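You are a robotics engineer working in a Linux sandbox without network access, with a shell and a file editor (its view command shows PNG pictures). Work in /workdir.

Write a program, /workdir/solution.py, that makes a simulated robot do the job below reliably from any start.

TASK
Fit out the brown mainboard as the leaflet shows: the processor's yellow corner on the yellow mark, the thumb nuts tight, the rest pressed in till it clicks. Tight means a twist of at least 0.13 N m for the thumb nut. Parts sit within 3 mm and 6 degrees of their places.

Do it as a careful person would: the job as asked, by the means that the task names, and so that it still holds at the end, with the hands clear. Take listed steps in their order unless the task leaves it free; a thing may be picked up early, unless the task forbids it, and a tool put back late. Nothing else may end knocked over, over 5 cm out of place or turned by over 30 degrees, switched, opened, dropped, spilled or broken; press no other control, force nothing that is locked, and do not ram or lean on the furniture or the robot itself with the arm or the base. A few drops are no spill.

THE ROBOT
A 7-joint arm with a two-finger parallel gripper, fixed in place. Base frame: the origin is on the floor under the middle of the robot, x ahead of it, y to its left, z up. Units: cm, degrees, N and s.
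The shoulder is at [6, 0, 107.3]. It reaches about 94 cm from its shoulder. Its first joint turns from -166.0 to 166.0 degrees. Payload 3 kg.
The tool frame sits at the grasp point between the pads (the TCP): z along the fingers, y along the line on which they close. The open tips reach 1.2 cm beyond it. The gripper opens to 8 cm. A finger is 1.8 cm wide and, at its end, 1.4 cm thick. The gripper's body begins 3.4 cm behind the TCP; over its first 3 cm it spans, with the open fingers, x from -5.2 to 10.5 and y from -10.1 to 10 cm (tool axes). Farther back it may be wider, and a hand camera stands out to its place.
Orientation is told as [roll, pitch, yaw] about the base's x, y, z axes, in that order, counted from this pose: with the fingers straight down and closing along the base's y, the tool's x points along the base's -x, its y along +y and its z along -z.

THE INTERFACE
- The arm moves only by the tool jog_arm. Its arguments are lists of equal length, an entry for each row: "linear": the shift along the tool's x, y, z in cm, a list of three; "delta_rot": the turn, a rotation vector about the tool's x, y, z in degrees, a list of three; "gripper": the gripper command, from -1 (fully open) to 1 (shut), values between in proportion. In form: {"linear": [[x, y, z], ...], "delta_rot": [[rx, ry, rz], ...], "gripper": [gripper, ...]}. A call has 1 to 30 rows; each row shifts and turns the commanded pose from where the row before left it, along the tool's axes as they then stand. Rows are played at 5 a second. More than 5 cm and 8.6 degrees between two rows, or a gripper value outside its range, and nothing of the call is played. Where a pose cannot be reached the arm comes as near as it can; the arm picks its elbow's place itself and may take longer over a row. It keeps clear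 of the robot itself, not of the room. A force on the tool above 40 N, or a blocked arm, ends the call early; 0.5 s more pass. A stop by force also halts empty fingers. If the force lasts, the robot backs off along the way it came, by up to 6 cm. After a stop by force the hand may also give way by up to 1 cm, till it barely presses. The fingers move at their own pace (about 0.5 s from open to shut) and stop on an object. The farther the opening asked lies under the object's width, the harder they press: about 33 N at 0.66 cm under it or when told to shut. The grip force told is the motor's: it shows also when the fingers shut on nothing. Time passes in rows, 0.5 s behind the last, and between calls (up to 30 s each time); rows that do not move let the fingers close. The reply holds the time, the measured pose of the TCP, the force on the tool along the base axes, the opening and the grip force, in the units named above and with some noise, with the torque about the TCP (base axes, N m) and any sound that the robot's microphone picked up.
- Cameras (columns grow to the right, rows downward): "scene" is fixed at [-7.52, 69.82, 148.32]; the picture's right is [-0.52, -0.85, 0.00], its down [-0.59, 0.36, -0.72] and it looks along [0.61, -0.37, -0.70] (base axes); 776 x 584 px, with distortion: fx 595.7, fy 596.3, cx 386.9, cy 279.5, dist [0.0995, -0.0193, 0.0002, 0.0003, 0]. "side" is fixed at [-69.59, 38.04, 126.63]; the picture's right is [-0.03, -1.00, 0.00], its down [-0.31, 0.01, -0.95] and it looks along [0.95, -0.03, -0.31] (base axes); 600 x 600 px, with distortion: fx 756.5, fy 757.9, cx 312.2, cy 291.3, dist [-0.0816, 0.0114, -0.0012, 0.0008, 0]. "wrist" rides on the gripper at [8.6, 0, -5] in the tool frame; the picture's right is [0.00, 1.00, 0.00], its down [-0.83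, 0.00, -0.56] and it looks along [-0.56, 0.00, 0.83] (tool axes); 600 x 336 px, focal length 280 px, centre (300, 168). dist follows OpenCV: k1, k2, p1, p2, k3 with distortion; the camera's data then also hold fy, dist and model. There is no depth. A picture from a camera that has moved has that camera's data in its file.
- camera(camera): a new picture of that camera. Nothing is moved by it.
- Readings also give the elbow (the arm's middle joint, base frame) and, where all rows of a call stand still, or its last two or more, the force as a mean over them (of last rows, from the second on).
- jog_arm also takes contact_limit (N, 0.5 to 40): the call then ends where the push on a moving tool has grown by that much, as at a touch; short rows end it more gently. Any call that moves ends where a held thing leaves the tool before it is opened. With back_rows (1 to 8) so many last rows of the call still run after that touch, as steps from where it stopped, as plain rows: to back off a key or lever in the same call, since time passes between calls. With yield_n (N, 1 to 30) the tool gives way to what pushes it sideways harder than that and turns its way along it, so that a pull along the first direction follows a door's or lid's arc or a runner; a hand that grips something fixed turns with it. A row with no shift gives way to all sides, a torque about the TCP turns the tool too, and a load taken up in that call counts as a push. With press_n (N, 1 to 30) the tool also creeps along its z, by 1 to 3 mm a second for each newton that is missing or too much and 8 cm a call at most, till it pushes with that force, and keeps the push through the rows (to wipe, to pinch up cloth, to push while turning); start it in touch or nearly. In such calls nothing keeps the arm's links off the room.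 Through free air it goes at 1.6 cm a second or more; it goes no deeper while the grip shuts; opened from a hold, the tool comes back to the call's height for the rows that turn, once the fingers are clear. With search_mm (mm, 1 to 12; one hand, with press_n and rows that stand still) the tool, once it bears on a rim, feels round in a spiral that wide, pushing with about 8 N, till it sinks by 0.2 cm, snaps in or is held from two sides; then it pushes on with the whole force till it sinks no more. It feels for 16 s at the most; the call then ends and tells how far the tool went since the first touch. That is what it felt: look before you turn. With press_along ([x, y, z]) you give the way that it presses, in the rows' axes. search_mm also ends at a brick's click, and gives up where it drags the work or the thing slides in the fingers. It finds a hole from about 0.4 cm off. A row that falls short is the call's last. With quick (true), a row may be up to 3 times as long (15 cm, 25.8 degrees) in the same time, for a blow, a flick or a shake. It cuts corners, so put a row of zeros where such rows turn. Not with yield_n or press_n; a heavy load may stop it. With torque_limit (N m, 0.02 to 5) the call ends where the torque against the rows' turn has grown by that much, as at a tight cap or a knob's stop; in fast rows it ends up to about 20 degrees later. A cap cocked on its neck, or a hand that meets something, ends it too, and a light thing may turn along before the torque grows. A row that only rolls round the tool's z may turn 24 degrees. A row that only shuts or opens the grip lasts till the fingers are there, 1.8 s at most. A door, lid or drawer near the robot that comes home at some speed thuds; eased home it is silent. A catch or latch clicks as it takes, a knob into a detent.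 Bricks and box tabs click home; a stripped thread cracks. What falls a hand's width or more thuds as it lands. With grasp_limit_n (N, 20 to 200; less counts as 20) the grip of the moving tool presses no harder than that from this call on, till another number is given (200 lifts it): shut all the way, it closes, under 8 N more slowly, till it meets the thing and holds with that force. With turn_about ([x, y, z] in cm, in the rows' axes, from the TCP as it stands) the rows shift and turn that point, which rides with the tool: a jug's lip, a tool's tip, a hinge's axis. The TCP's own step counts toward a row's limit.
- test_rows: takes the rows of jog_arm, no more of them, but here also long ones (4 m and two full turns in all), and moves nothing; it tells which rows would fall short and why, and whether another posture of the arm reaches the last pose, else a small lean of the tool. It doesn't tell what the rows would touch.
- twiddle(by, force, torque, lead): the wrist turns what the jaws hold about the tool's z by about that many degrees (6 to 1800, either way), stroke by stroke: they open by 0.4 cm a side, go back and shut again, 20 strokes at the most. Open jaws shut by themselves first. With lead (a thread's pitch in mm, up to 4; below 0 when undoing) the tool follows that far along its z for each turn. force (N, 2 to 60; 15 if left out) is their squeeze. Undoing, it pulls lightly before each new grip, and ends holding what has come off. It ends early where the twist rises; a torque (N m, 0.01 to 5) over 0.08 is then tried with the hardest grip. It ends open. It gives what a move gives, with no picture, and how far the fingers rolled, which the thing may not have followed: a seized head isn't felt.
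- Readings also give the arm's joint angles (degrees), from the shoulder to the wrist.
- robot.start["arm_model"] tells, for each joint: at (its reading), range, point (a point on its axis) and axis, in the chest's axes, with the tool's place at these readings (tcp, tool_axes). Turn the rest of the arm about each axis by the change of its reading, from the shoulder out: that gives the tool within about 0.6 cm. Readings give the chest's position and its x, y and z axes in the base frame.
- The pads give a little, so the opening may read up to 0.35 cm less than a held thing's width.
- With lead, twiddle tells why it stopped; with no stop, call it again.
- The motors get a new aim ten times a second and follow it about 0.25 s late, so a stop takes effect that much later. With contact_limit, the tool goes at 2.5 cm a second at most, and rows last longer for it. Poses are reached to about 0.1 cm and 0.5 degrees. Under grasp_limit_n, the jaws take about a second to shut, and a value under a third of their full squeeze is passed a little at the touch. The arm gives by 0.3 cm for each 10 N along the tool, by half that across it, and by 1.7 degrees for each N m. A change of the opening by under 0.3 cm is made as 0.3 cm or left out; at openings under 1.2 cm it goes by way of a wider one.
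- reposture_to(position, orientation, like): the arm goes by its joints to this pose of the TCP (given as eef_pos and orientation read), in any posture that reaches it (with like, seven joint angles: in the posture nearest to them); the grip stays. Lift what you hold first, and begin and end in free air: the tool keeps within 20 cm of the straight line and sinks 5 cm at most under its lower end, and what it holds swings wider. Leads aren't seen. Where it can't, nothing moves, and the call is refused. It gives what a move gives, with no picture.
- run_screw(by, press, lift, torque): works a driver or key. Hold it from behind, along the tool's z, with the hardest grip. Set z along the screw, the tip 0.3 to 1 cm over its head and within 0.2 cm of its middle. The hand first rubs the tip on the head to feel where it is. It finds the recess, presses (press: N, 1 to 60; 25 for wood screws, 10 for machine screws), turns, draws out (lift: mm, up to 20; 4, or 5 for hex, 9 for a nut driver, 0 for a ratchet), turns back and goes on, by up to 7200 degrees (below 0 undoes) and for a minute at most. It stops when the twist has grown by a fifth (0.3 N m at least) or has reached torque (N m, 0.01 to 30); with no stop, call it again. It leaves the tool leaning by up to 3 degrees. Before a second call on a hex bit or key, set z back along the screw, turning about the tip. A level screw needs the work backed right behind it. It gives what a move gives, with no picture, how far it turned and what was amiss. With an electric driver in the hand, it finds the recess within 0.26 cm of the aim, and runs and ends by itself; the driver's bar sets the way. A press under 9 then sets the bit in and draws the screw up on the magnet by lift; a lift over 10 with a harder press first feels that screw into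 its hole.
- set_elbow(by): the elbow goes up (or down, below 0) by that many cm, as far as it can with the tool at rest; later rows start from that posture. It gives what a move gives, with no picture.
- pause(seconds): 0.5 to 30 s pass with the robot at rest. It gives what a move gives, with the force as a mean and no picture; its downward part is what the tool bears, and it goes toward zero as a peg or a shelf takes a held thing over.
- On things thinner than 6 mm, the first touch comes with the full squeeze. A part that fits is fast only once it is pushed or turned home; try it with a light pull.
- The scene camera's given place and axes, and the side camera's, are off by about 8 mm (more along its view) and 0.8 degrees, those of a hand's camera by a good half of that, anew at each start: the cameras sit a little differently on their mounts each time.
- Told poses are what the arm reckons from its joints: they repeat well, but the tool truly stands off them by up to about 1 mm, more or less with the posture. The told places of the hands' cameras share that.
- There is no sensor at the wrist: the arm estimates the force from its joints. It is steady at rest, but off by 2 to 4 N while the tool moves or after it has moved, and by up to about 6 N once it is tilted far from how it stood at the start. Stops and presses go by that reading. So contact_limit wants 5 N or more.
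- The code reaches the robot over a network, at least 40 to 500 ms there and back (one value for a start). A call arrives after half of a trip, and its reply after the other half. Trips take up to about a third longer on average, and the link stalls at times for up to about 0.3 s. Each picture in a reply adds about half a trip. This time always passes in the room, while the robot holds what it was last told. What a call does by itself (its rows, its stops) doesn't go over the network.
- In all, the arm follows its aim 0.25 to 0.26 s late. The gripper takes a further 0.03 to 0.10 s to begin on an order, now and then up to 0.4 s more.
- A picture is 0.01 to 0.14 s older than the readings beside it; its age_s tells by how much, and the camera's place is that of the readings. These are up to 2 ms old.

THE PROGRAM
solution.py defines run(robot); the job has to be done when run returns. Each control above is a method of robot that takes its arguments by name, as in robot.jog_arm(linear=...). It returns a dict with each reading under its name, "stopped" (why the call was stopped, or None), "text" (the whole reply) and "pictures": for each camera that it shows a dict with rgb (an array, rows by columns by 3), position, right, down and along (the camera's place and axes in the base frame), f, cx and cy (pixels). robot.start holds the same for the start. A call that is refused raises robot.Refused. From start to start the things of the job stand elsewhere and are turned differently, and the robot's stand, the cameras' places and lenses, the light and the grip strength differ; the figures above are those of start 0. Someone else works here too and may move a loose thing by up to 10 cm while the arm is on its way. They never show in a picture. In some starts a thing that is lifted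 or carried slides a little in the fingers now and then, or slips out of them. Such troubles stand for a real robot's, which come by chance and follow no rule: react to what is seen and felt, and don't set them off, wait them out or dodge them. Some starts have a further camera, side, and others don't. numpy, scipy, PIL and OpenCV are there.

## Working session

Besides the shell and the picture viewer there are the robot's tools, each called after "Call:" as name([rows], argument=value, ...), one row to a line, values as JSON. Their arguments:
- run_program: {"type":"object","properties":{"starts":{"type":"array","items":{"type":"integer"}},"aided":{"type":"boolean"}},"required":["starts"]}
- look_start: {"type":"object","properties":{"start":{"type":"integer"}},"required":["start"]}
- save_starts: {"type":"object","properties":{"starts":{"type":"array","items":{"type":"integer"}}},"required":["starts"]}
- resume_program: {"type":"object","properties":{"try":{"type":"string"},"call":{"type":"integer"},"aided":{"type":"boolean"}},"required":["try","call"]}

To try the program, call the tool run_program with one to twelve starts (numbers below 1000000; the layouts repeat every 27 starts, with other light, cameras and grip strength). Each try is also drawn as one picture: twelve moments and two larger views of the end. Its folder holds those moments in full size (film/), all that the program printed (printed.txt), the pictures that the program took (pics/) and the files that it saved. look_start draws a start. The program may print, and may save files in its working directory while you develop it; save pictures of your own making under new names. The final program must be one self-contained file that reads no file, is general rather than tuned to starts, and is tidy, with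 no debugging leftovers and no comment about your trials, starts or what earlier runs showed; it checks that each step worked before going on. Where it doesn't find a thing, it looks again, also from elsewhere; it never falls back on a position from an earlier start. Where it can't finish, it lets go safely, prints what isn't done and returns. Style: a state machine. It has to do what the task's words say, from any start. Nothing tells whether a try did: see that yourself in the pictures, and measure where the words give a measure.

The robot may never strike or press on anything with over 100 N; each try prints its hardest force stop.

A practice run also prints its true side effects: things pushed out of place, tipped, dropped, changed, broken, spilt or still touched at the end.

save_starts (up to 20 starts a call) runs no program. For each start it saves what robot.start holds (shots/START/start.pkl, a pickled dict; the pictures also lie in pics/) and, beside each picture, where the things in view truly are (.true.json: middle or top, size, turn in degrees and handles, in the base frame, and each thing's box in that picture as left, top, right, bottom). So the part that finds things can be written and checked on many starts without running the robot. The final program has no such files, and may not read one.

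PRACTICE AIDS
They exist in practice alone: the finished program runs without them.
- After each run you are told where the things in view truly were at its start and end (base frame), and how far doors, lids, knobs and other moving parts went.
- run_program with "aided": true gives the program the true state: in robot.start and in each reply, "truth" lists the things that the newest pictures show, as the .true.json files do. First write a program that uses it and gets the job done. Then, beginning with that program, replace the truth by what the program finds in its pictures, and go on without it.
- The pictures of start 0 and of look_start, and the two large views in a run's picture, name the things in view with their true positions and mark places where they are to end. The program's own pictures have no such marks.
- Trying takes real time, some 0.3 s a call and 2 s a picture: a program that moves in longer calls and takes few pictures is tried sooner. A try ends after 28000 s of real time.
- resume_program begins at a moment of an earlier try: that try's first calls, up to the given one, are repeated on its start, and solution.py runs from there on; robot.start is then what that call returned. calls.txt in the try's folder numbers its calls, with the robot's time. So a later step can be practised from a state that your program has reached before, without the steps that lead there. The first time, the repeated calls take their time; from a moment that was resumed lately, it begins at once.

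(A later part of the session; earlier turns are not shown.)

```bash
cd /workdir && cat src/d_things.py
```

```text
# ---------------------------------------------------------------------------------------------
# The board, what stands around it, and the parts
# ---------------------------------------------------------------------------------------------

MAT, TABLE = -1.6, -3.0                 # heights of the mat and of the table under it
MAT_SPAN = (-41.0, 41.0, -15.5, 16.5)
CORNERS = list(itertools.product((-1, 1), repeat=2))
STUDS = [(5 + 3.9 * a, 2.2 + 3.9 * b) for a, b in CORNERS]


def about(axis, angle):
    return pose(axes=turn(axis * angle))


def slot(x, y, yaw, length, width, wall, end, colour="white"):
    """A slot on the board: its walls, its two ends and its dark groove."""
    a, b = length / 2, width / 2
    solids = [block(0.25 - a, a - 0.25, -b, b, 0, wall, colour), block(-a, 0.25 - a, -b, b, 0, end, colour),
              block(a - 0.25, a, -b, b, 0, end, colour)]
    return [s.at(pose([x, y, 0], turn(Z * yaw))) for s in solids]


BOARD_SOLIDS = [
    block(-12.2, 12.2, -11.3, 11.3, -0.16, 0, "brown"), block(-13.1, 13.1, -12.3, 12.3, MAT, -0.71, "slate"),
    block(2.71, 7.29, -0.48, 4.88, 0, 0.24, "slate"), block(3.33, 6.67, 0.18, 4.22, 0.24, 0.26, "gold"),
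    prism([(1.88, -1.25), (2.88, -1.25), (1.88, -0.25)], 0, 0.01, "gold"),
    *slot(4.2, -5.8, 0, 14.2, 0.78, 0.53, 0.85), *slot(4.2, -8.3, 0, 14.2, 0.78, 0.53, 0.85),
    *slot(-5.5, 4.8, 90, 8.9, 0.8, 0.87, 0.87), *slot(-10.8, 7.7, 90, 3.1, 0.8, 0.87, 0.87),
    *slot(-4.4, -7.8, 0, 2.9, 0.98, 0.75, 0.87, "black"), block(2.4, 7.6, -10.85, -9.95, 0, 1.14, "black"),
    *(rod(11.71 * a, 10.81 * b, 0.31, 0, 0.15, "metal") for a, b in CORNERS),
    *(rod(x, y, 0.45, 0, 1.0, "black") for x, y in STUDS), *(rod(x, y, 0.25, 1.0, 2.03, "metal") for x, y in STUDS),
    block(-0.4, 1.2, 9.3, 11.3, 0, 1.43, "metal"), block(1.8, 3.8, 9.3, 11.3, 0, 2.73, "metal"),
    block(4.5, 6.7, 9.3, 11.3, 0, 1.92, "metal"), block(7.6, 9.2, 9.3, 11.3, 0, 2.93, "metal"),
    block(1.9, 8.5, 7.9, 8.6, 0, 1.0, "slate", "vague"),
]


def bounds_of(solids):
    """The boxes around solids."""
    corners = [np.r_[solid.lower, solid.upper] for solid in solids]
    return Boxes.of([np.c_[c.min(0), c.max(0)].ravel() for c in corners])


def guides(x, y, half_x, half_y, length, height):
    """The corner pieces that guide a part to its place."""
    return [(x + a * (half_x - length), x + a * (half_x + 0.25), y + b * (half_y - length), y + b * (half_y + 0.25),
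             0, height) for a, b in CORNERS]


GROUND = Boxes.of([(-90, 90, -17.5, 70, -8, TABLE), (*MAT_SPAN, TABLE, MAT)])
SHEET = Boxes.of([(*MAT_SPAN, MAT - 0.4, MAT - 0.1)])    # the mat as it hides what lies beside it
HOLDERS = Boxes.of([
    (-20.25, -18.75, -2.0, 7.0, MAT, -0.6), (-20.9, -20.25, -1.0, 6.3, MAT, -0.2),              # graphics card
    (-26.25, -24.75, 0.95, 4.15, MAT, -0.6), (-26.95, -26.05, 4.9, 5.7, MAT, -0.5),             # network card
    (-24.45, -21.55, -10.5, -9.5, MAT, -0.65), (16.6, 19.4, -11.2, -7.8, MAT, -0.85),           # cell, processor
    *((21.8, 36.2, y - 0.35, y + 0.35, MAT, -0.9) for y in (9.3, 13.3)),                        # memory
    *((x - 0.7, x + 0.7, y - 0.65, y + 0.65, MAT, 0.55) for x in (23.05, 34.95) for y in (9.3, 13.3)),
    *((x - 0.25, x + 0.25, -9.75, -9.25, MAT, -0.5) for x in (25, 29, 33, 37)),                 # pegs for the nuts
])
SCENERY = (Boxes.of([(43.7, 74, -15, 4.2, TABLE, -1.0), (17, 27, 21, 34, TABLE, 1.2)])              # tray, mouse
           + Boxes.of([(-27.5, 15.8, 0, 8, 0, 34)]).at(pose([0, 18.2, TABLE], turn(X * -27))))          # leaflet
FURNITURE = HOLDERS + SCENERY + Boxes.of([(-60, 60, 40, 70, TABLE, 40)])    # with all at the back of the table
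FIXED = GROUND + FURNITURE
BOARD = Shape(BOARD_SOLIDS, spacing=0.3)
BOARD_BOXES = bounds_of([solid for solid in BOARD_SOLIDS if not 0 < solid.upper[0, 2] < 0.3]) + Boxes.of([
    *guides(-8.8, -7.2, 1.9, 1.9, 0.8, 0.3), *guides(11.0, 2.2, 0.7, 2.3, 0.4, 0.3),
    *guides(-2.4, 3.0, 1.1, 4.0, 0.5, 0.35), *guides(5.0, 2.2, 1.9, 2.25, 0.75, 0.55)])


def ground_height(points):
    """The height of the board, the mat or the table at places."""
    x, y = points[..., 0], points[..., 1]
    on_mat = (MAT_SPAN[0] < x) & (x < MAT_SPAN[1]) & (MAT_SPAN[2] < y) & (y < MAT_SPAN[3])
    return np.where((np.abs(x) < 12.2) & (np.abs(y) < 11.3), 0.0, np.where(on_mat, MAT, TABLE))


@dataclass
class Hold:
    """A piece of a part that the pads can take between them."""
    axis: int                           # the one across it
    span: tuple
    cost: float = 0.0
    share: float = 0.17                 # of a full bearing, the least that the pads must have
    radius: float = np.inf              # of a round face


@dataclass(eq=False)
class Kind:
    """A kind of part. Its frame is in its middle, and turned like the board's when it is fitted."""
    name: str
    solids: list
    keys: tuple                         # the colours that it is picked out by
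    holds: list
    seats: list                         # where its middle belongs
    entry: float                        # how far above its seat it first meets its guides
    holders: list = field(default_factory=list)
    rests: tuple = ()                   # the directions of its sides that it stands firmly on
    turns: tuple = (Z, 1)               # an axis, and in how many turns about it the part is the same
    push: tuple = (0, 0, 0)             # where it is pressed home
    body: Boxes = None                  # what it fills, if not the boxes around its solids

    def __post_init__(self):
        self.shape = Shape(self.solids)
        self.body = self.body or bounds_of(self.solids)
        axis, count = self.turns
        self.twins = pose(axes=turn(axis * np.arange(count)[:, None] * 360 / count))
        self.outline = self.shape.corners[ConvexHull(self.shape.corners).vertices]
        self.radius = np.linalg.norm(self.outline, axis=1).max()

    def resting(self, place, axes, level):
        """The pose with these axes in which the part's lowest point is on that level."""
        return pose([*place[:2], level - (self.shape.corners @ axes[2]).min()], axes)

    def clearance(self, poses):
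        """For each pose, how high the part's lowest point is above the ground."""
        points = self.outline @ np.swapaxes(poses[..., :3, :3], -1, -2) + poses[..., None, :3, 3]
        return (points[..., 2] - ground_height(points)).min(-1)

    def nearest(self, place, like):
        """Of the poses in which the part looks the same, the one nearest to another."""
        twins = place @ self.twins
        return twins[np.argmax(np.sum(twins[:, :3, :3] * like[:3, :3], (1, 2)))]


PROCESSOR = Kind(
    "processor",
    [block(-1.88, 1.88, -2.26, 2.26, -0.2, -0.1, "green"), block(-1.64, 1.64, -1.95, 1.95, -0.1, 0.2, "metal"),
     prism([(-1.62, -1.95), (-0.34, -1.95), (-1.62, -0.7)], 0.2, 0.21, "gold")],
    ("green", "gold"), [Hold(0, (-1.88, 1.88, -1.2, 1.2, -0.25, 0.2)), Hold(1, (-0.9, 0.9, -2.26, 2.26, -0.25, 0.2), 0.2)],
    [(5.0, 2.2, 0.46)], 0.35, holders=[(18.0, -9.5, -0.6)], rests=(-Z,), push=(0, 0, 0.2))
SQUARE_SINK = Kind(
    "square heat sink", [block(-1.89, 1.89, -1.9, 1.9, -0.71, 0.75, "teal", "finned")],
    ("teal",), [Hold(0, (-1.9, 1.9, -1.9, 1.9, -0.75, 0.75)), Hold(1, (-1.9, 1.9, -1.9, 1.9, -0.75, 0.75), 0.3)],
    [(-8.8, -7.2, 0.75)], 0.35, rests=(-Z, X, Y), turns=(Z, 2), push=(0, 0, 0.75))
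NARROW_SINK = Kind(
    "narrow heat sink", [block(-0.69, 0.69, -2.3, 2.3, -0.96, 1.0, "teal", "finned")],
    ("teal",), [Hold(0, (-0.7, 0.7, -2.3, 2.3, -1.0, 1.0)), Hold(1, (-0.7, 0.7, -2.3, 2.3, -1.0, 1.0), 0.5)],
    [(11.0, 2.2, 1.0)], 0.35, rests=(-Z, X), turns=(Z, 2), push=(0, 0, 1.0))
CELL = Kind(
    "coin cell", [rod(0, 0, 1.0, -0.155, 0.155, "metal").at(about(X, 90))],
    ("metal",), [Hold(1, (-1.0, 1.0, -0.16, 0.16, -1.0, 1.0), radius=0.97), Hold(0, (-1.0, 1.0, -0.16, 0.16, -0.15, 0.15), 1.5, 0.3)],
    [(-4.4, -7.8, 1.05)], 0.9, holders=[(-23.0, -10.0, -0.6)], turns=(Y, 8), push=(0, 0, 1.0),
    body=Boxes.of([(-1.0, 1.0, -0.16, 0.16, -0.45, 0.45), (-0.45, 0.45, -0.16, 0.16, -1.0, 1.0)]))
DRIVE = Kind(
    "blue drive",
    [block(-1.09, 1.09, -4.0, 4.0, -0.58, -0.42, "black"), block(-1.08, 1.08, -3.97, 3.25, -0.42, 0.56, "blue"),
     block(-1.0, 1.0, 3.3, 4.0, -0.42, -0.41, "gold")],
    ("blue",), [Hold(0, (-1.1, 1.1, -3.9, 3.2, -0.55, 0.56)), Hold(2, (-1.1, 1.1, -3.9, 3.2, -0.58, 0.56), 0.5),
                Hold(1, (-1.1, 1.1, -3.97, 3.25, -0.42, 0.56), 0.3)],
    [(-2.4, 3.0, 0.6)], 0.35, rests=(-Z, X, -X, -Y), push=(0, 0, 0.56))
COOLER = Kind(
    "finned cooler",
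    [block(-2.8, 2.8, -2.9, 2.9, -1.1, 1.0, "metal", "finned"), block(-1.9, 1.9, -1.9, 1.9, -1.6, -1.1, "metal", "vague"),
     *(rod(3.9 * a, 3.9 * b, 0.72, -1.22, -1.03, "metal") for a, b in CORNERS),
     *(rod(3.9 * a, 3.9 * b, 0.28, -1.03, -1.02, "slate") for a, b in CORNERS),
     *(block(3.0, 5.0, -0.5, 0.5, -1.22, -1.04, "metal").at(about(Z, 45 + 90 * k)) for k in range(4)),
     *(rod(2.4 * a, 2.4 * b, 0.14, 1.0, 1.5, "black") for a, b in CORNERS)],
    ("metal",), [Hold(0, (-2.8, 2.8, -2.2, 2.2, -0.9, 1.0)), Hold(1, (-2.2, 2.2, -2.9, 2.9, -0.9, 1.0), 0.3)],
    [(5.0, 2.2, 2.26)], 1.35, rests=(-Z,), turns=(Z, 2), push=(0, 0, 1.0),
    body=Boxes.of([(-2.8, 2.8, -2.9, 2.9, -1.6, 1.0),
                   *((2.6 * a, 4.6 * a, 2.6 * b, 4.6 * b, -1.25, -1.0) for a, b in CORNERS),
                   *((2.25 * a, 2.55 * a, 2.25 * b, 2.55 * b, 1.0, 1.6) for a, b in CORNERS)]))
NUT = Kind(
    "thumb nut", [rod(0, 0, 0.885, 0.62, 1.85, "gold"), rod(0, 0, 0.465, -1.9, 0.62, "gold")],
    ("gold",), [Hold(0, (-0.87, 0.87, -0.3, 0.3, 0.65, 1.85), 0, 0.6), Hold(0, (-0.46, 0.46, -0.3, 0.3, -1.9, 0.5), 2, 0.7)],
    [(x, y, 3.13) for x, y in STUDS], 1.1, rests=(-Z, Y), turns=(Z, 24), push=(0, 0, 1.9),
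    body=Boxes.of([(-0.85, 0.85, -0.85, 0.85, 0.6, 1.9), (-0.45, 0.45, -0.45, 0.45, -1.9, 0.6)]))
FAN = Kind(
    "orange fan",
    [prism([(-2.7, -2.9), (2.7, -2.9), (2.9, -2.7), (2.9, 2.7), (2.7, 2.9), (-2.7, 2.9), (-2.9, 2.7), (-2.9, -2.7)],
           -0.7, 0.7, "black"), rod(0, 0, 2.4, -0.71, 0.71, "orange", "vague")],
    ("orange",), [Hold(0, (-2.9, 2.9, -2.0, 2.0, -0.7, 0.7))],
    [(5.0, 2.2, 3.96)], 0.65, rests=(-Z, X), turns=(Z, 4), push=(0, 0, 0.7))
MEMORY = Kind(
    "memory stick",
    [block(-6.5, 6.5, -0.29, 0.29, -0.83, 1.8, "red"), block(-6.65, 6.65, -0.07, 0.07, -1.25, -0.83, "black"),
     block(-6.65, 6.65, -0.07, 0.07, -1.8, -1.25, "gold"), block(-0.5, 5.5, -0.3, -0.29, -0.3, 1.3, "white")],
    ("red",), [Hold(1, (-6.5, 6.5, -0.3, 0.3, -0.8, 1.8))],
    [(4.2, -5.8, 1.85), (4.2, -8.3, 1.85)], 0.9, holders=[(29.0, 9.3, 0.2), (29.0, 13.3, 0.2)], push=(0, 0, 1.8))
GRAPHICS = Kind(
    "graphics card",
    [block(0.69, 0.85, -7.35, 7.23, -2.38, 3.0, "navy"), block(-0.79, 0.69, -6.12, 6.0, -2.02, 2.72, "white"),
     block(-0.85, 0.85, 7.23, 7.35, -2.38, 3.4, "metal"), block(0.69, 0.85, -2.55, 5.75, -3.4, -2.38, "gold"),
     rod(-0.37, -0.55, 2.08, -0.85, -0.79, "slate").at(about(Y, 90))],
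    ("navy", "gold"),
    [Hold(0, (-0.8, 0.85, -5.9, 5.8, -1.9, 2.7)), Hold(2, (-0.7, 0.6, -5.9, 5.8, -2.02, 2.72), 0.5),
     Hold(2, (0.5, 0.85, -7.3, -2.6, -2.38, 3.0), 1.2), Hold(2, (0.5, 0.85, -2.5, 5.7, -3.4, 3.0), 1.2)],
    [(-6.27, 3.2, 3.45)], 0.9, holders=[(-20.27, 0.9, 1.8)], rests=(Y, X, -X), push=(0.3, 1.6, 3.0))
NETWORK = Kind(
    "network card",
    [block(0.59, 0.75, -2.97, 2.83, -1.7, 2.42, "green"), block(-0.21, 0.59, -2.06, 0.33, -0.37, 2.01, "black"),
     block(-0.65, 0.59, 0.85, 2.83, -0.58, 1.02, "metal"), block(-0.74, 0.75, 2.83, 2.95, -1.7, 2.82, "metal"),
     block(0.59, 0.75, -0.97, 1.24, -2.78, -1.7, "gold")],
    ("green",),
    [Hold(0, (-0.21, 0.75, -2.06, 0.33, -0.37, 2.01)), Hold(1, (-0.21, 0.59, -2.06, 2.95, -0.37, 2.01), 0.3),
     Hold(1, (0.4, 0.75, -2.97, 2.95, -1.7, 2.42), 1.2),
     Hold(2, (-0.21, 0.59, -2.06, 0.33, -0.37, 2.01), 0.5), Hold(2, (-0.65, 0.59, 0.85, 2.83, -0.58, 1.02), 0.5),
     Hold(2, (0.4, 0.75, -0.9, 1.2, -2.78, 2.42), 1.2)],
    [(-11.47, 7.57, 2.85)], 0.9, holders=[(-26.17, 2.4, 1.2)], rests=(X, Y), push=(0.67, 0.13, 2.42))

STEPS = [[PROCESSOR], [SQUARE_SINK, NARROW_SINK], [CELL, DRIVE], [COOLER], [NUT], [FAN], [MEMORY],
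         [GRAPHICS, NETWORK]]           # the leaflet's order


@dataclass(eq=False)
class Part:
    kind: Kind
    pose: np.ndarray = None             # None while it isn't known where it is
    flat: bool = True                   # it rests squarely on the ground or in a holder
    views: list = field(default_factory=list)   # those that it was last found in
    examined: bool = False              # they were taken from near by
    seat: tuple = None                  # the seat that it has been put on
    done: bool = False
    moved_aside: bool = False
    setbacks: int = 0

    @property
    def boxes(self):
        return self.kind.body.at(self.pose)


def boxes_of(parts, start=Boxes.of([])):
    return sum((part.boxes for part in parts if part.pose is not None), start)
```

```bash
cd /workdir && cat src/e_plan.py
```

```text
# ---------------------------------------------------------------------------------------------
# Planning: grasps, stops on the way, paths and viewpoints
# ---------------------------------------------------------------------------------------------

STEEPEST = 62.0                         # how far the fingers may lean from straight down
ROLLS = (0, 7, -7, 14, -14, 21, -21)    # how far askew the pads may meet a part, if they must
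HOVER = 4.0                             # how far from a grasp, at least, the hand takes its last look
STOP_COST = 5.0                         # of setting a part down in between


def openings(width, roll=0.0):
    """The openings with which a part of that width is met and is let go."""
    return min(max(width + 1.0 + abs(roll) / 25, 1.6), FULL_OPENING), min(max(width + 0.6, 1.3), FULL_OPENING)


def rolled(angle):
    """A roll of the tool about the pads' middle, so that they meet a part askew and square it as they shut."""
    return pose(0.5 * Z) @ about(X, angle) @ pose(-0.5 * Z)


@dataclass
class Grasps:
    """All ways to hold a kind of part."""
    tools: np.ndarray                   # the tool's poses in the part's frame
    widths: np.ndarray
    costs: np.ndarray
    contacts: np.ndarray                # the middle of where the pads bear
    groups: np.ndarray                  # the same number for grasps that differ only in place


@functools.lru_cache(maxsize=None)
def grasps_of(kind):
    rows = []
    depths = np.r_[0.3:2.0:0.12, 2.1:4.3:0.3]
    for hold in kind.holds:
        low, high = np.array(hold.span, float).reshape(3, 2).T
        middle, across, plane = (low + high) / 2, np.eye(3)[hold.axis], np.delete(np.eye(3), hold.axis, 0)
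        half = plane @ (high - low) / 2
        lines = [(np.arange(n) + 0.5) / n * 2 * h - h for h, n in zip(half, np.clip(half * 24, 9, 60).astype(int))]
        face = np.array(list(itertools.product(*lines)))
        area = 4 * np.prod(half) / len(face)
        face = face[np.linalg.norm(face, axis=1) < hold.radius] @ plane
        enough = np.prod(np.minimum(2 * half, 1.4))
        for angle in np.arange(0, 360 / (kind.turns[1] if across @ kind.turns[0] else 1), 7.5):
            along = turn(across * angle) @ plane[1]
            side = np.cross(across, along)
            offsets = np.linspace(-1, 1, 13) * (np.abs(face @ side).max() + 0.5)
            beside = np.abs(face @ side - offsets[:, None]) < 0.8
            tips = np.where(beside, face @ along, np.inf).min(1)[:, None] + depths
            bears = (beside[:, None] & (np.abs(face @ along - tips[..., None] + 0.9) < 0.8)).reshape(-1, len(face))
            places = (offsets[:, None, None] * side + (tips[..., None] - TIP) * along).reshape(-1, 3)
            share = np.minimum(bears.sum(1) * area / enough, 1)
            good = share > hold.share
            contacts = bears[good] @ face / bears[good].sum(1, keepdims=True)
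            costs = (hold.cost + 2.5 * (1 - share[good]) + 0.8 * np.abs((contacts - places[good]) @ side)
                     + 0.12 * np.linalg.norm((middle + contacts) @ plane.T, axis=1))
            for flip in (1, -1):
                rows.append((pose(middle + places[good], np.array([flip * side, flip * across, along]).T),
                             np.full(good.sum(), (high - low) @ across), costs, middle + contacts,
                             np.full(good.sum(), len(rows))))
    return Grasps(*(np.concatenate(column) for column in zip(*rows)))


def retreat(tools):
    """The way up and out of a grasp, which lies in the plane of the pads."""
    across = tools[..., :3, 1]
    return unit(Z - across * across[..., 2:])


def least_room(boxes, tools, obstacles, most):
    """For each pose of the tool, the room that boxes carried by it have."""
    return boxes.at(tools).room(obstacles, most).reshape(len(tools), -1).min(1)


def arm_cost(arm, tools, obstacles):
    """How awkward poses are for the arm; infinite where it can't reach them or has no room."""
    joints, reached, points = arm.solve(tools)
    links = np.stack([points[:, 5], (2 * points[:, 5] + points[:, 3]) / 3], 1).reshape(-1, 3)
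    room = Boxes(pose(links), np.full((len(links), 3), 6.0)).room(obstacles, 1.0).reshape(-1, 2).min(1)
    spare = np.minimum(joints - arm.kinematics.low, arm.kinematics.high - joints)
    cost = np.sum(np.maximum(1 - spare / 20, 0) ** 2, 1) + 0.3 * ((joints[:, 6] + 45) / 120) ** 2
    return np.where(reached & (room > 0), cost, np.inf)


@dataclass
class Stance:
    """Poses that a part is taken from or may be put in, with what stands in the hand's way there."""
    role: str                           # "start", "seat" or "spot"
    poses: np.ndarray
    extra: np.ndarray                   # a cost for each pose
    obstacles: Boxes
    roll: float = 0.0

    def lean_cost(self, kind, grasps, chosen):
        """For each grasp and pose: the cost of how the hand leans; infinite with the fingers in the ground."""
        ups, index = np.unique(np.c_[self.poses[:, 2].round(2), ground_height(self.poses[:, :3, 3])],
                               axis=0, return_inverse=True)
        tools = grasps.tools[chosen] @ rolled(self.roll)
        side, across, along, height = np.einsum("pj,gjk->kgp", ups[:, :4], tools)
        lean = np.degrees(np.arccos(np.clip(-along, -1, 1)))
        tips = height + TIP * along - 0.9 * np.abs(side) - (grasps.widths[chosen, None] / 2 + 1.4) * np.abs(across)
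        ground = np.minimum(ups[:, 4], ups[:, 3] + (kind.shape.corners @ ups[:, :3].T).min(0))
        cost = np.where((lean < STEEPEST) & (tips > ground + 0.05), (lean / 32) ** 2 + 4 * across ** 2, np.inf)
        if self.role == "seat":
            cost += 0.3 * np.linalg.norm((grasps.contacts[chosen] - kind.push)[:, :2], axis=1)[:, None]
        return cost[:, index.ravel()] + self.extra + abs(self.roll) / 3

    def cost(self, arm, kind, grasps, chosen):
        """The whole cost for each grasp and pose, with the room for the hand and the arm's reach."""
        costs = self.lean_cost(kind, grasps, chosen)
        for width in np.unique(grasps.widths[chosen]):
            g, p = np.nonzero(np.isfinite(costs) & (grasps.widths[chosen] == width)[:, None])
            tools = self.poses[p] @ grasps.tools[chosen[g]] @ rolled(self.roll)
            fingers = finger_boxes(width, openings(width, self.roll)[self.role != "start"])
            for boxes, least, ample, lifts in ((fingers, 0.05, 0.35, (0, 1.2)), (HAND_BOXES, 0.3, 1.3, (0, 3))):
                if len(g):
                    room = np.min([least_room(boxes, shifted(tools, lift * retreat(tools)), self.obstacles, ample)
                                   for lift in lifts], 0)
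                    costs[g, p] += np.where(room < least, np.inf, 1.5 * (1 - room / ample) ** 2)
                    g, p, tools = (a[room >= least] for a in (g, p, tools))
            if len(g):
                costs[g, p] += arm_cost(arm, tools, self.obstacles)
        return costs


@dataclass
class Move:
    """One pick and place."""
    cost: float
    grasp: np.ndarray = None            # the tool in the part's frame
    width: float = 0.0
    start: np.ndarray = None
    end: np.ndarray = None
    role: str = ""
    roll: float = 0.0

    @property
    def tool(self):
        """Where the tool takes the part."""
        return self.start @ self.grasp @ rolled(self.roll)


def costs_of(moves):
    return np.array([move.cost for move in moves])


def link(arm, kind, first, second):
    """The cheapest moves from one stance to another: a list with one for each pose of either."""
    grasps = grasps_of(kind)
    every = np.arange(len(grasps.costs))
    plain = grasps.costs + sum(s.lean_cost(kind, grasps, every).min(1, initial=np.inf) for s in (first, second))
    order = every[np.isfinite(plain)]
    order = order[np.lexsort((plain[order], grasps.groups[order]))]
    rank = np.arange(len(order)) - np.searchsorted(grasps.groups[order], grasps.groups[order])
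    order = order[np.argsort(plain[order] + 0.2 * np.sqrt(rank))]
    moves = [[Move(np.inf)] * len(s.poses) for s in (first, second)]
    few, many = sorted((first, second), key=lambda s: len(s.poses))
    best, work, size = np.inf, 0, int(np.clip(3000 / max(len(many.poses), 1), 20, 150))
    for chosen in np.split(order, range(size, len(order), size)):
        if not len(chosen) or best < plain[chosen].min() + 0.4 or work > 12000:
            break
        clear = np.zeros(len(chosen), bool)
        for width in np.unique(grasps.widths[chosen]):
            same = grasps.widths[chosen] == width
            hand = finger_boxes(width + 0.1, openings(width)[0]) + HAND_BOXES.grown(0.25)
            clear[same] = least_room(hand, grasps.tools[chosen[same]], kind.body, 0.1) > 0.01
        chosen = chosen[clear]
        near = few.cost(arm, kind, grasps, chosen)
        work += near.size / 5
        chosen, near = chosen[np.isfinite(near).any(1)], near[np.isfinite(near).any(1)]
        if not len(chosen):
            continue
        far = many.cost(arm, kind, grasps, chosen)
        work += far.size
        tables = (near, far) if few is first else (far, near)
        for side, table in enumerate(tables):
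            totals = table + (grasps.costs[chosen] + tables[1 - side].min(1))[:, None]
            for p, g in enumerate(totals.argmin(0)):
                if totals[g, p] < moves[side][p].cost:
                    a, b = (p, tables[1][g].argmin()) if side == 0 else (tables[0][g].argmin(), p)
                    moves[side][p] = Move(totals[g, p], grasps.tools[chosen[g]], grasps.widths[chosen[g]],
                                          first.poses[a], second.poses[b], second.role, first.roll)
                    best = min(best, totals[g, p])
    return moves


@dataclass
class Planner:
    """Plans the moves of one part among the others."""
    arm: Arm
    part: Part
    others: list
    board: np.ndarray                   # the board's pose
    aside: bool = False                 # the part is only to be put out of the way

    def __post_init__(self):
        self.kind = self.part.kind
        self.standing = boxes_of(self.others, FURNITURE + BOARD_BOXES.at(self.board))
        self.obstacles = self.standing + GROUND

    def stance_at(self, role, places):
        """The stance of those given places that no loose part lies over."""
        free = []
        for place in places:
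            over = [other for other in self.others if other.pose is not None and other.seat is None
                    and (role == "seat" or other.pose[2, 3] > place[2, 3])]
            rising = shifted(np.array([place] * 3), np.outer([0.3, 1.5, 3], Z))
            if least_room(self.kind.body, rising, boxes_of(over), 1).min() > -0.08:
                free.append(place)
        poses = (np.reshape(free, (-1, 1, 4, 4)) @ self.kind.twins).reshape(-1, 4, 4)
        turned = 3 - np.sum(poses[:, :3, :3] * self.part.pose[:3, :3], (1, 2))
        return Stance(role, poses, 0.1 * turned * (self.kind is COOLER), self.obstacles)

    def spots(self, rest):
        """The stance of free spots on the mat, or on the table beside it, where the part can stand on that side."""
        kind = self.kind
        axes = turn(swing(rest, -Z))
        spots = np.array([(x, y) for x in np.r_[-53:-16:2.0, 17:38:2.0] for y in np.arange(-13, 12, 2.0)])
        poses = np.array([[kind.resting(spot, turn(Z * yaw) @ axes, level) for yaw in range(0, 360, 30)]
                          for spot, level in zip(spots, ground_height(spots))])
        corners = np.einsum("syij,cj->syci", poses[..., :2, :3], kind.body.corners()) + poses[..., None, :2, 3]
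        level = np.all((ground_height(corners) == ground_height(spots)[:, None, None]) & (corners[..., 1] > MAT_SPAN[2]), 2)
        room = least_room(kind.body, poses.reshape(-1, 4, 4), self.standing, 4).reshape(level.shape)
        away = np.linalg.norm(spots - self.part.pose[:2, 3], axis=1)
        cost = (0.15 * np.abs(away - 14) if self.aside else 0.03 * away) + 0.8 * (ground_height(spots) < MAT)
        cost = np.where(level & (room > 1.0), cost[:, None] + 0.25 * (4 - room), np.inf)
        score, kept = np.minimum(cost, 5).mean(1) - 0.6 * (spots[:, 1] < -12), []
        while len(kept) < 8 and score.min() < 4.3:
            kept.append(np.argmin(score))
            score[np.linalg.norm(spots - spots[kept[-1]], axis=1) < 6] = np.inf
        good = np.isfinite(cost[kept])
        poses = poses[kept][good]
        height = poses[:, 2, 3] - ground_height(poses[:, :3, 3])
        return Stance("spot", poses, cost[kept][good] + 2 * height * self.aside, self.obstacles)

    def next_move(self, seats, stops_allowed=True):
        """The part's next move towards one of the seats, by way of up to two stops. Its cost is that of the whole way."""
        arm, kind = self.arm, self.kind
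        start = self.stance_at("start", [self.part.pose])
        last = dataclasses.replace(self, others=[]) if self.aside else self
        goal = last.stance_at("seat", [self.board @ pose(seat) for seat in seats])

        @functools.cache
        def stops():
            """The stances for stops, each with the cost of the way on from its poses."""
            found = [self.spots(rest) for rest in kind.rests if stops_allowed]
            return [(stop, costs_of(link(arm, kind, stop, goal)[0])) for stop in found if len(stop.poses)]

        @functools.cache
        def longer_way(k):
            """The cost of the way on from the poses of a stop, by one more stop."""
            first = stops()[k][0]
            ways = [costs_of(link(arm, kind, first, second)[0]) + STOP_COST + onward.min()
                    for second, onward in stops() if second is not first and np.isfinite(onward).any()]
            return np.min(ways + [stops()[k][1]], 0)

        best = Move(np.inf)
        for start.roll in ROLLS if len(start.poses) and len(goal.poses) else ():
            if not self.aside:
                best = min(link(arm, kind, start, goal)[0] + [best], key=lambda move: move.cost)
            for k, (stop, onward) in enumerate(stops() if best.cost > STOP_COST + 4.5 else ()):
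                moves = link(arm, kind, start, stop)[1]
                costs = costs_of(moves) + STOP_COST
                if np.isfinite(costs).any() and not np.isfinite(costs + onward).any():
                    onward = longer_way(k)
                costs += 0.3 * np.minimum(onward, 50) if self.aside else onward
                if costs.min() < best.cost:
                    best = dataclasses.replace(moves[costs.argmin()], cost=costs.min())
            if np.isfinite(best.cost) and start.roll <= 0:
                break
        return best


def way_out(tool, opening, part, obstacles):
    """The shift that takes the open hand clear of a part: back along the fingers if there is room, else up."""
    lengths = np.arange(0.5, 12.1, 0.5)
    hand = HAND_BOXES + finger_boxes(opening)
    around = obstacles + part
    enough = min(least_room(hand, tool[None], around, 1)[0], 0.25) - 0.1
    for way in (-tool[:3, 2], unit(retreat(tool) - tool[:3, 2]), retreat(tool)):
        tools = shifted(np.array([tool] * len(lengths)), np.outer(lengths, way))
        clear = (least_room(finger_boxes(0, opening), tools, part, 1) > 0.9) & (lengths >= HOVER)
        count = np.argmax(clear) + 1 if clear.any() else len(lengths)
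        if least_room(hand, tools[:count], around, 1).min() > enough:
            break
    return way * lengths[count - 1]


def route(arm, end, obstacles, load=None):
    """Poses that take the hand, and the boxes that it carries, over the obstacles to a pose; or None."""
    start = arm.tool
    boxes = HAND_BOXES + finger_boxes(min(arm.width, arm.opening) if load is None else arm.width, arm.opening)
    boxes = boxes if load is None else boxes + load
    needed = np.clip(least_room(boxes, np.array([start, end]), obstacles, 1).min() - 0.1, 0.3, 0.9)
    lowest = min(start[2, 3], end[2, 3])
    for detour in (0.0, 12.0, 24.0):
        for height in lowest + np.array([0, 1.5, 3, 5, 7.5, 10, 14, 19]):
            points = [shifted(t, Z * max(height - t[2, 3], 0)) for t in (start, end)]
            if detour:
                middle = arm.line(*points, 1.0, 2.0)
                middle = middle[len(middle) // 2]
                inward = (arm.shoulder - middle[:3, 3]) * [1, 1, 0]
                points.insert(1, shifted(middle, unit(inward) * detour * np.sign(np.linalg.norm(inward) - 50)))
            over = np.array([p for a, b in zip(points, points[1:]) for p in arm.line(a, b, 1.5, 4.0)])
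            from_ends = np.min([np.linalg.norm(over[:, :2, 3] - t[:2, 3], axis=1) for t in (start, end)], 0)
            wanted = np.minimum((needed if height == lowest else 1.0) + 0.15 * from_ends, 1.8)
            if np.any(least_room(boxes, over, obstacles, 2) < wanted):
                continue
            points = [start] + points + [end]
            path = [p for a, b in zip(points, points[1:]) if max(gap(a, b)) > 1e-6 for p in arm.line(a, b) + [b]]
            if not path or np.isfinite(arm_cost(arm, np.array(path[len(path) // 6:]), obstacles)).all():
                return path + [end]
    return None


def upright_over(arm, point, opening, obstacles):
    """The pose of the tool, fingers down and the TCP at a point, that has the most room; None if none has any."""
    tools = pose(point, np.array([tool_axes(yaw) for yaw in range(0, 360, 15)]))
    room = least_room(HAND_BOXES + finger_boxes(opening), tools, obstacles, 1)
    costs = np.where(room > 0.05, arm_cost(arm, tools, obstacles) - room, np.inf)
    return tools[costs.argmin()] if np.isfinite(costs.min()) else None


def viewpoint(arm, target, distance, obstacles, yaw=None, tilt=0.0, others=()):
    """A pose of the tool, as near as may be to the wished one, from which the camera sees the target
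    from another side than the other views do. None if there is none."""
    present = split_axes(arm.tool[:3, :3])[1] - 90
    wishes = np.array(list(itertools.product(np.arange(-180, 180, 22.5), (0, 12, 24, -12, -24, -36), (0, 2.5, 5, 9))))
    cost = np.abs(wishes) @ [1 / (150 if yaw is None else 45), 1 / 15, 1 / 3]
    wishes += [present if yaw is None else yaw, tilt, distance]
    axes = np.array([tool_axes(*wish[:2]) for wish in wishes]) @ CAMERA_MOUNT[:3, :3]
    eyes = target - axes[:, :, 2] * wishes[:, 2:]
    tools = pose(eyes, axes) @ inverse(CAMERA_MOUNT)
    for view in others:
        cost += np.maximum(55 - angle_between(eyes - target, view.eye - target), 0) / 12
    cost += 4 * (obstacles.cast(target + 0.8 * Z, eyes - target) < 1)
    for chosen in np.array_split(np.argsort(cost), 8):
        room = least_room(HAND_BOXES + finger_boxes(arm.opening), tools[chosen], obstacles, 1.5)
        total = cost[chosen] + np.where(room > 1.4, arm_cost(arm, tools[chosen], obstacles), np.inf)
        if np.isfinite(total).any():
            return tools[chosen[total.argmin()]]
    return None
```

```bash
cd /workdir && cat src/f_find.py src/z_dev.py
```

```text
# ---------------------------------------------------------------------------------------------
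# Finding the board and the parts
# ---------------------------------------------------------------------------------------------


def spot_board(view, middle, half, heights):
    """Level poses (base frame) at which the board's top view matches a picture, the likeliest first."""
    step = 0.5

    def features(rgb):
        light, hue = shade(rgb)
        return np.dstack([light, 2.0 * (hue[..., 0] - hue[..., 2])]).astype(np.float32)

    window = level_grid(10 * Z, 19, step / 2)[16:-16]
    depth, face = BOARD.cast(window.reshape(-1, 3), np.tile(-Z, (window[..., 0].size, 1)))
    colours = np.where(np.isfinite(depth)[:, None], np.array(list(COLOURS.values()))[BOARD.colours[face]], 105)
    template = cv2.GaussianBlur(features(colours.reshape(window.shape)), None, 1.6)[::2, ::2].copy()
    found = []
    for height, yaw in itertools.product(heights, range(0, 360, 5)):
        grid = level_grid(0 * Z, half, step) @ turn(Z * -yaw) + [*middle[:2], height]
        scores = cv2.matchTemplate(features(view.sample(view.project(grid))), template, cv2.TM_CCOEFF_NORMED)
        _, score, _, (column, row) = cv2.minMaxLoc(scores)
        place = grid[row + template.shape[0] // 2, column + template.shape[1] // 2]
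        found.append((score, pose(place, turn(Z * yaw))))
    kept = []
    for _, place in sorted(found, key=lambda entry: -entry[0])[:60]:
        if all(distance > 10 or angle > 20 for distance, angle in (gap(place, other) for other in kept)):
            kept.append(place)
    return kept


def white_balance(views):
    """The gains that make the mat beside the board a neutral grey of the brightness in COLOURS."""
    points = np.array([(side * x, y, MAT) for side in (1, -1) for x in np.arange(13.6, 17, 0.5) for y in range(-12, 12)])
    colours = np.concatenate([view.sample(view.project(points)[None])[0][view.clear(points)] for view in views])
    grey = colours.mean(1, keepdims=True)
    return np.median(grey / np.maximum(colours, 1), 0) * 100 / np.median(grey)


BENCH = (-56.0, 50.0, -18.0, 22.0)      # where the middle of a part may be
FLAT = [0.4, 0.4, 0.05, 0.3, 0.3, 5]    # how far a fit may move a part that rests flat, and any other
FREE = [0.5, 0.5, 0.5, 8, 8, 8]
CUBE = Rotation.create_group("O").as_matrix()
DECOYS = SCENERY + HOLDERS + Boxes.of([(-13.1, 13.1, -12.3, 12.3, -0.7, 1.0), (-0.4, 9.2, 9.3, 11.3, 0, 2.9)])


@dataclass
class Sighting:
    pose: np.ndarray
    flat: bool = False                  # it rests squarely on the ground or in a holder
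    support: float = 0.0                # the share of its edges that the pictures bear out
    colour: float = 0.0                 # how far its colours agree, from -1 to 1
    merit: float = -1.0                 # for choosing between poses

    @property
    def sure(self):
        return self.support > 0.45 and self.support + 0.5 * self.colour > 0.7


class Search:
    """Looks for one kind of part in some views, leaving out what the known parts cover."""

    def __init__(self, kind, views, known):
        self.kind, self.views, self.blockers = kind, views, boxes_of(known, HOLDERS + SHEET)
        self.masks = [1.0 - (view.covered(boxes_of(known).grown(0.1)) | view.covered(view.fingers.grown(0.15)))
                      for view in views]
        self.trust = [1 - 0.6 * view.covered(DECOYS) for view in views]

    def colour_score(self, poses, count, rough=False):
        """For each pose, the evidence summed over the surface that the views show, and that surface."""
        shape = self.kind.shape
        points, faces, area = shape.patches
        area, points, faces = area * max(len(points) / count, 1), points[:count], faces[:count]
        points, normals = (np.float32(p @ poses[:, :3, :3].transpose(0, 2, 1)) for p in (points, shape.normals[faces]))
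        points += poses[:, None, :3, 3]
        score, shown = np.zeros((2, len(poses)))
        for view, mask, trust in zip(self.views, self.masks, self.trust):
            k = np.flatnonzero(view.inside(view.project(poses[:, :3, 3]), -120))
            pixels = view.project(points[k])
            weights = area * np.maximum(np.sum(unit(view.eye - points[k]) * normals[k], 2), 0) * view.inside(pixels, 0)
            column, row = np.moveaxis(np.clip(pixels + 0.5, 0, view.size - 1).astype(int), 2, 0)
            weights *= mask[row, column] * ~((points[k, :, 2] < MAT - 0.4) & (ground_height(view.on_level(pixels, MAT)) > TABLE))
            values = view.evidence[row, column, shape.colours[faces]]
            if rough:
                values = np.where(values > 0, values * trust[row, column], 0.6 * values)
            score[k] += np.sum(weights * values, 1)
            shown[k] += weights.sum(1)
        return score, shown

    def rating(self, poses, count):
        """The colour score, less what speaks against a part's being there."""
        x, y = poses[:, :2, 3].T
        lift = np.minimum(self.kind.clearance(poses), 6)
        score = self.colour_score(poses, count, rough=True)[0]
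        score -= np.abs(score) * (0.02 * np.abs(lift) + 0.15 * np.maximum(-0.15 - lift, 0))
        return np.where((BENCH[0] < x) & (x < BENCH[1]) & (BENCH[2] < y) & (y < BENCH[3]), score, -np.inf)

    def proposals(self, count, flat):
        """Poses on the ground that put one of the part's key colours on a pixel of that colour."""
        kind, out = self.kind, [np.zeros((0, 4, 4))]
        points, faces, _ = kind.shape.patches
        for key, (view, mask, trust) in itertools.product(kind.keys, zip(self.views, self.masks, self.trust)):
            chance = (np.maximum(view.evidence[..., NAMES.index(key)] - 0.4, 0) * mask * trust ** 2).ravel()
            n = int(min(count / len(kind.keys) / len(self.views), 20 * chance.sum()))
            if n:
                pixels = np.array(np.divmod(RANDOM.choice(len(chance), n, p=chance / chance.sum()), view.size[0])).T
                axes = CUBE[RANDOM.integers(24, size=n)] if flat else Rotation.random(n, RANDOM).as_matrix()
                axes[:n // 4] = np.eye(3)
                axes = turn(Z * RANDOM.uniform(0, 360, (n, 1))) @ axes
                spots = RANDOM.choice(points[kind.shape.colours[faces] == NAMES.index(key)], n)
                spots = (axes @ spots[..., None])[..., 0]
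                level, low = np.full(n, MAT), (kind.outline @ axes[:, 2].T).min(0)
                for _ in range(2):
                    places = view.on_level(pixels[:, ::-1], (level - low + spots[:, 2])[:, None]) - spots
                    level = ground_height(places)
                out.append(pose(places, axes))
        return np.concatenate(out)

    def distinct(self, poses, count, most, share=-np.inf):
        """The best poses, down to a share of the top rating, leaving out those that are like a better one."""
        scores = self.rating(poses, count)
        order, kept = np.argsort(-scores)[:1500], []
        while len(order) and len(kept) < most and scores[order[0]] > share * abs(scores.max()):
            kept.append(order[0])
            twins = (poses[order[0]] @ self.kind.twins)[:, :3, :3].reshape(-1, 9)
            cosine = ((poses[order, :3, :3].reshape(-1, 9) @ twins.T).max(1) - 1) / 2
            apart = np.linalg.norm(poses[order, :3, 3] - poses[order[0], :3, 3], axis=1)
            order = order[(apart > 0.35 * self.kind.radius) | (cosine < np.cos(np.radians(30)))]
        return poses[kept]

    def climb(self, poses, flat):
        """Moves each pose to where its colours agree best, by random steps whose spread follows the good ones."""
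        free = np.repeat([0.4 + 0.1 * self.kind.radius, 16], 3) * ([1, 1, 0, 0, 0, 1] if flat else 1)
        tries, rounds = (16, 9) if flat else (36, 16)
        spread, each = np.tile(np.eye(6), (len(poses), 1, 1)), np.arange(len(poses))[:, None]
        for _ in range(rounds if len(poses) else 0):
            draws = RANDOM.normal(size=(len(poses), tries, 6)) @ np.linalg.cholesky(spread).transpose(0, 2, 1)
            draws[:, 0] = 0
            steps = draws * free
            turns = turn(steps[..., 3:].reshape(-1, 3)).reshape(-1, tries, 3, 3)
            tried = pose(poses[:, None, :3, 3] + steps[..., :3], turns @ poses[:, None, :3, :3])
            good = np.argsort(-self.rating(tried.reshape(-1, 4, 4), 160).reshape(-1, tries), 1)[:, :tries // 4]
            poses, draws = tried[each[:, 0], good[:, 0]], draws[each, good]
            spread = 0.35 * spread + 0.5 * draws.transpose(0, 2, 1) @ draws / good.shape[1]
        return poses

    def candidates(self, flat, seeds):
        """The poses that suit the colours best, with those of the first one's other turns that do as well."""
        poses = self.climb(np.concatenate([self.distinct(self.proposals(5000, flat), 80, 16 if flat else 8), seeds]), flat)
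        for first in self.distinct(poses, 600, 1):
            others = pose(first[:3, 3], first[:3, :3] @ CUBE)
            if flat:
                others = np.array([self.kind.resting(first[:3, 3], t[:3, :3], ground_height(first[:3, 3])) for t in others])
            poses = np.concatenate([poses, self.climb(self.distinct(others, 200, 12 if flat else 6), flat)])
        return self.distinct(poses, 600, 8 if flat else 5, 0.55)

    def fin_score(self, place):
        """From -1 to 1: whether the pictures show stripes on just those faces where the fins are seen."""
        shape, score, total = self.kind.shape, 0.0, 1e-6
        points, faces, _ = shape.patches
        points, normals = points[shape.finned[faces]], shape.normals[faces[shape.finned[faces]]]
        points = points * (1 - 0.2 * (1 - np.abs(normals)))
        for view, normal in itertools.product(self.views, np.r_[np.eye(3), -np.eye(3)]):
            on_face = apply(place, points[normals @ normal > 0.9][:200])
            on_face = on_face[view.clear(on_face)]
            sight = view.eye - place[:3, 3]
            facing = unit(sight) @ place[:3, :3] @ normal
            if len(on_face) > 10 and facing > 0.2:
                across, along = (np.mean(np.abs(np.subtract(*(
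                    shade(view.sample(view.project(on_face + s * 0.08 * axis)[None]))[0] for s in (1, -1)))))
                    for axis in place[:3, :3].T[np.abs(normal) < 0.5])
                stripes = (across - along) / (across + along + 0.08)
                weight = len(on_face) * facing / (sight @ sight)
                score += weight * (-abs(stripes) if abs(normal[0]) > 0.5 or normal[2] < -0.5 else stripes)
                total += weight
        return score / total

    def judge(self, place, flat, reaches):
        """Fits the part's edges from a pose, and tells how well all agrees there."""
        views = [view for view in self.views if view.inside(view.project(place[:3, 3]), -40)]
        views = sorted(views, key=lambda view: np.linalg.norm(view.eye - place[:3, 3]))[:4]
        if not views:
            return Sighting(place)
        fit = fit_edges(self.kind.shape, place, views, FLAT if flat else FREE, reaches=reaches, blockers=self.blockers)
        (score,), (shown,) = self.colour_score(fit.pose[None], 1500)
        support, colour = fit.support * fit.count / (fit.count + 3), score / (shown + 0.5)
        fins = self.fin_score(fit.pose) if self.kind.shape.finned.any() else 0.0
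        merit = support + 0.6 * colour + 0.5 * fins + 0.15 * np.log(shown + 0.5) + 0.12 * flat + 0.03 * place[2, 2]
        return Sighting(fit.pose, flat, support, colour, merit)

    def confirm(self, place, flat):
        """The best sighting at about a pose."""
        return max((self.judge(place, flat, reaches) for reaches in ((3, 2, 2), (6, 3, 2), (12, 6, 3, 2))),
                   key=lambda sighting: sighting.merit)

    def best(self, hints=()):
        """The likeliest sighting. Hints are sightings that may still hold."""
        flat = self.candidates(True, np.zeros((0, 4, 4)))
        free = self.candidates(False, np.concatenate([flat[:4], np.reshape([hint.pose for hint in hints], (-1, 4, 4))]))
        found = [self.confirm(hint.pose, hint.flat) for hint in hints]
        for sighting in found:
            sighting.merit += 0.12
        found += [self.judge(place, True, (6, 3, 2)) for place in flat]
        found += [self.judge(place, False, (8, 5, 3, 2)) for place in free]
        return max(found, key=lambda sighting: sighting.merit + sighting.sure, default=Sighting(np.eye(4)))


# ---- development only ----
import pickle, time, traceback
np.set_printoptions(suppress=True, precision=2, linewidth=200)
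DEV = dict(n=0, robot=None, t0=time.time(), job=None)
def fmt(a):
    if isinstance(a, Fit): return f"[sup {a.support:.2f} n {a.count} at {a.pose[:3,3]}]"
    if isinstance(a, Sighting): return f"[sup {a.support:.2f} col {a.colour:.2f} m {a.merit:.2f} {'flat' if a.flat else 'FREE'} {'' if a.sure else 'UNSURE'} at {a.pose[:3,3].round(1)} up {a.pose[2,:3].round(1)}]"
    if isinstance(a, Move):
        if not np.isfinite(a.cost): return 'NONE'
        f=lambda t:f"lean {angle_between(t[:3,2],-Z):.0f} yaw {(split_axes(t[:3,:3])[1]-90+180)%360-180:.0f}"
        return f"cost {a.cost:.1f} roll {a.roll} w {a.width:.1f} at {a.grasp[:3,3]} {f(a.tool)} -> {a.role} {a.end[:3,3].round(1)} {f(a.end@a.grasp)}"
    if isinstance(a, np.ndarray) and a.shape == (4, 4): return f"{a[:3,3]}r{rotvec(a[:3,:3]).round(1)}"
    if isinstance(a, float): return f"{a:.2f}"
    return str(a).replace('\n',' | ')
def overlay(shape,place,view,half=None,size=440,reach=2,blockers=None,gamma=.7):
    c=view.project(apply(place,shape.corners)); c=np.clip(c,-20,view.size+20); mid=(c.min(0)+c.max(0))/2
    half=half or max((c.max(0)-c.min(0))*[1,4/3])/2*1.15+25
    sc=size/(2*half); A=np.array([[sc,0,size/2-sc*mid[0]],[0,sc,size*3/8-sc*mid[1]]])
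    im=cv2.warpAffine((255*np.clip(view.image/200,0,1)**gamma).astype(np.uint8)[:,:,::-1],A,(size,size*3//4),flags=cv2.INTER_CUBIC)
    k,px,n,off,sco=trace_edges(shape,place,view,reach,blockers)
    good=(sco*np.exp(-.5*(off/.5)**2)).sum(1)>.12
    for p,g in zip(px@A[:,:2].T+A[:,2],good): cv2.circle(im,(int(p[0]*16),int(p[1]*16)),18,(0,255,0) if g else (0,0,255),-1,cv2.LINE_AA,4)
    return im
def log(*a, view=None, shape=None):
    a=list(a)
    if len(a)>2 and isinstance(a[1],(Fit,Sighting)) and isinstance(a[2],np.ndarray) and a[2].shape==(4,4):
        d=pose(a[1].pose[:3,3]-a[2][:3,3],a[1].pose[:3,:3]@a[2][:3,:3].T); a[2]='d '+fmt(d)
    r=DEV['robot']; tag=''
    if isinstance(view,list):
        view=[v for v in view if v.inside(v.project(a[1].pose[:3,3]))]; view=min(view,key=lambda v:np.linalg.norm(v.eye-a[1].pose[:3,3]),default=None)
        a.insert(2,DEV['job'].part.kind.name)
    if view is not None:
        DEV['n']+=1; tag=f"#{DEV['n']}"
        im=overlay(shape,a[1].pose,view); cv2.putText(im,f"{tag} {a[0]} {a[1].support:.2f}",(4,16),0,.55,(0,255,255),1,cv2.LINE_AA)
        cv2.imwrite(f"o{DEV['n']:03d}.jpg",im)
    if r is None: print(*map(fmt,a)); return
    with open('log.txt','a') as f: print(f"{r.calls} t{r.clock:.0f}",tag,*map(fmt,a),file=f)
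    if a[0]=='==' and a[1] in('choose','give_up','finish'):
        j=DEV['job']
        with open('states.pkl','ab') as f: pickle.dump(dict(call=r.calls,frame=j.arm.frame,mount=j.arm.mount,gains=j.arm.gains,board=j.board,opening=j.arm.opening,
            parts=[(p.kind.name,p.pose,p.flat,p.seat,p.done,p.moved_aside) for p in j.parts]),f)
class Spy:
    def __init__(s,r): s.r=r; s.start=r.start; s.Refused=r.Refused; s.calls=0; s.clock=0
    def __getattr__(s,name):
        def f(**k):
            try: o=getattr(s.r,name)(**k)
            except s.Refused as e: log('REFUSED',name,str(e)[:200]); raise
            s.calls+=1; s.clock=o.get('clock',s.clock)
            with open('replies.txt','a') as g: print(s.calls,name,{q:(v if q not in('linear','delta_rot','gripper') else len(v)) for q,v in k.items()},o['text'].replace('\n',' | ')[:1100],file=g)
            for line in o['text'].split('\n'):
                if line.startswith('heard') and line!='heard: snap' or line.startswith('stopped') and 'as much as was asked' not in line: log('!!',line[:160])
            if name=='camera' and k['camera']=='wrist':
                d=dict(o['pictures']['wrist']); d.pop('rgb'); o2=DEV['job'].arm.reply; d.update(call=s.calls,width=o2['grip_width'],eef=o2['eef_pos'],ori=o2['orientation'])
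                with open('cams.pkl','ab') as g: pickle.dump(d,g)
            return o
        return f
def run(robot):
    DEV['robot']=Spy(robot); DEV['job']=job=Job(DEV['robot'])
    try:
        if 'RESUME' in globals():
            R=RESUME; K={k.name:k for st in STEPS for k in st}; a=job.arm; A=lambda x:None if x is None else np.array(x)
            a.frame,a.mount,a.gains,job.board,a.opening=A(R['frame']),A(R['mount']),A(R['gains']),A(R['board']),R['opening']
            job.parts=[Part(K[n],A(p),flat=f,seat=s,done=d,moved_aside=m) for n,p,f,s,d,m in R['parts']]; DEV['robot'].calls=R['call']
            job.find_board=job.choose
        job.run()
    except Exception: print(traceback.format_exc())
    print('real',round(time.time()-DEV['t0']),'setbacks',[(p.kind.name,p.setbacks) for p in job.parts if p.setbacks])
```

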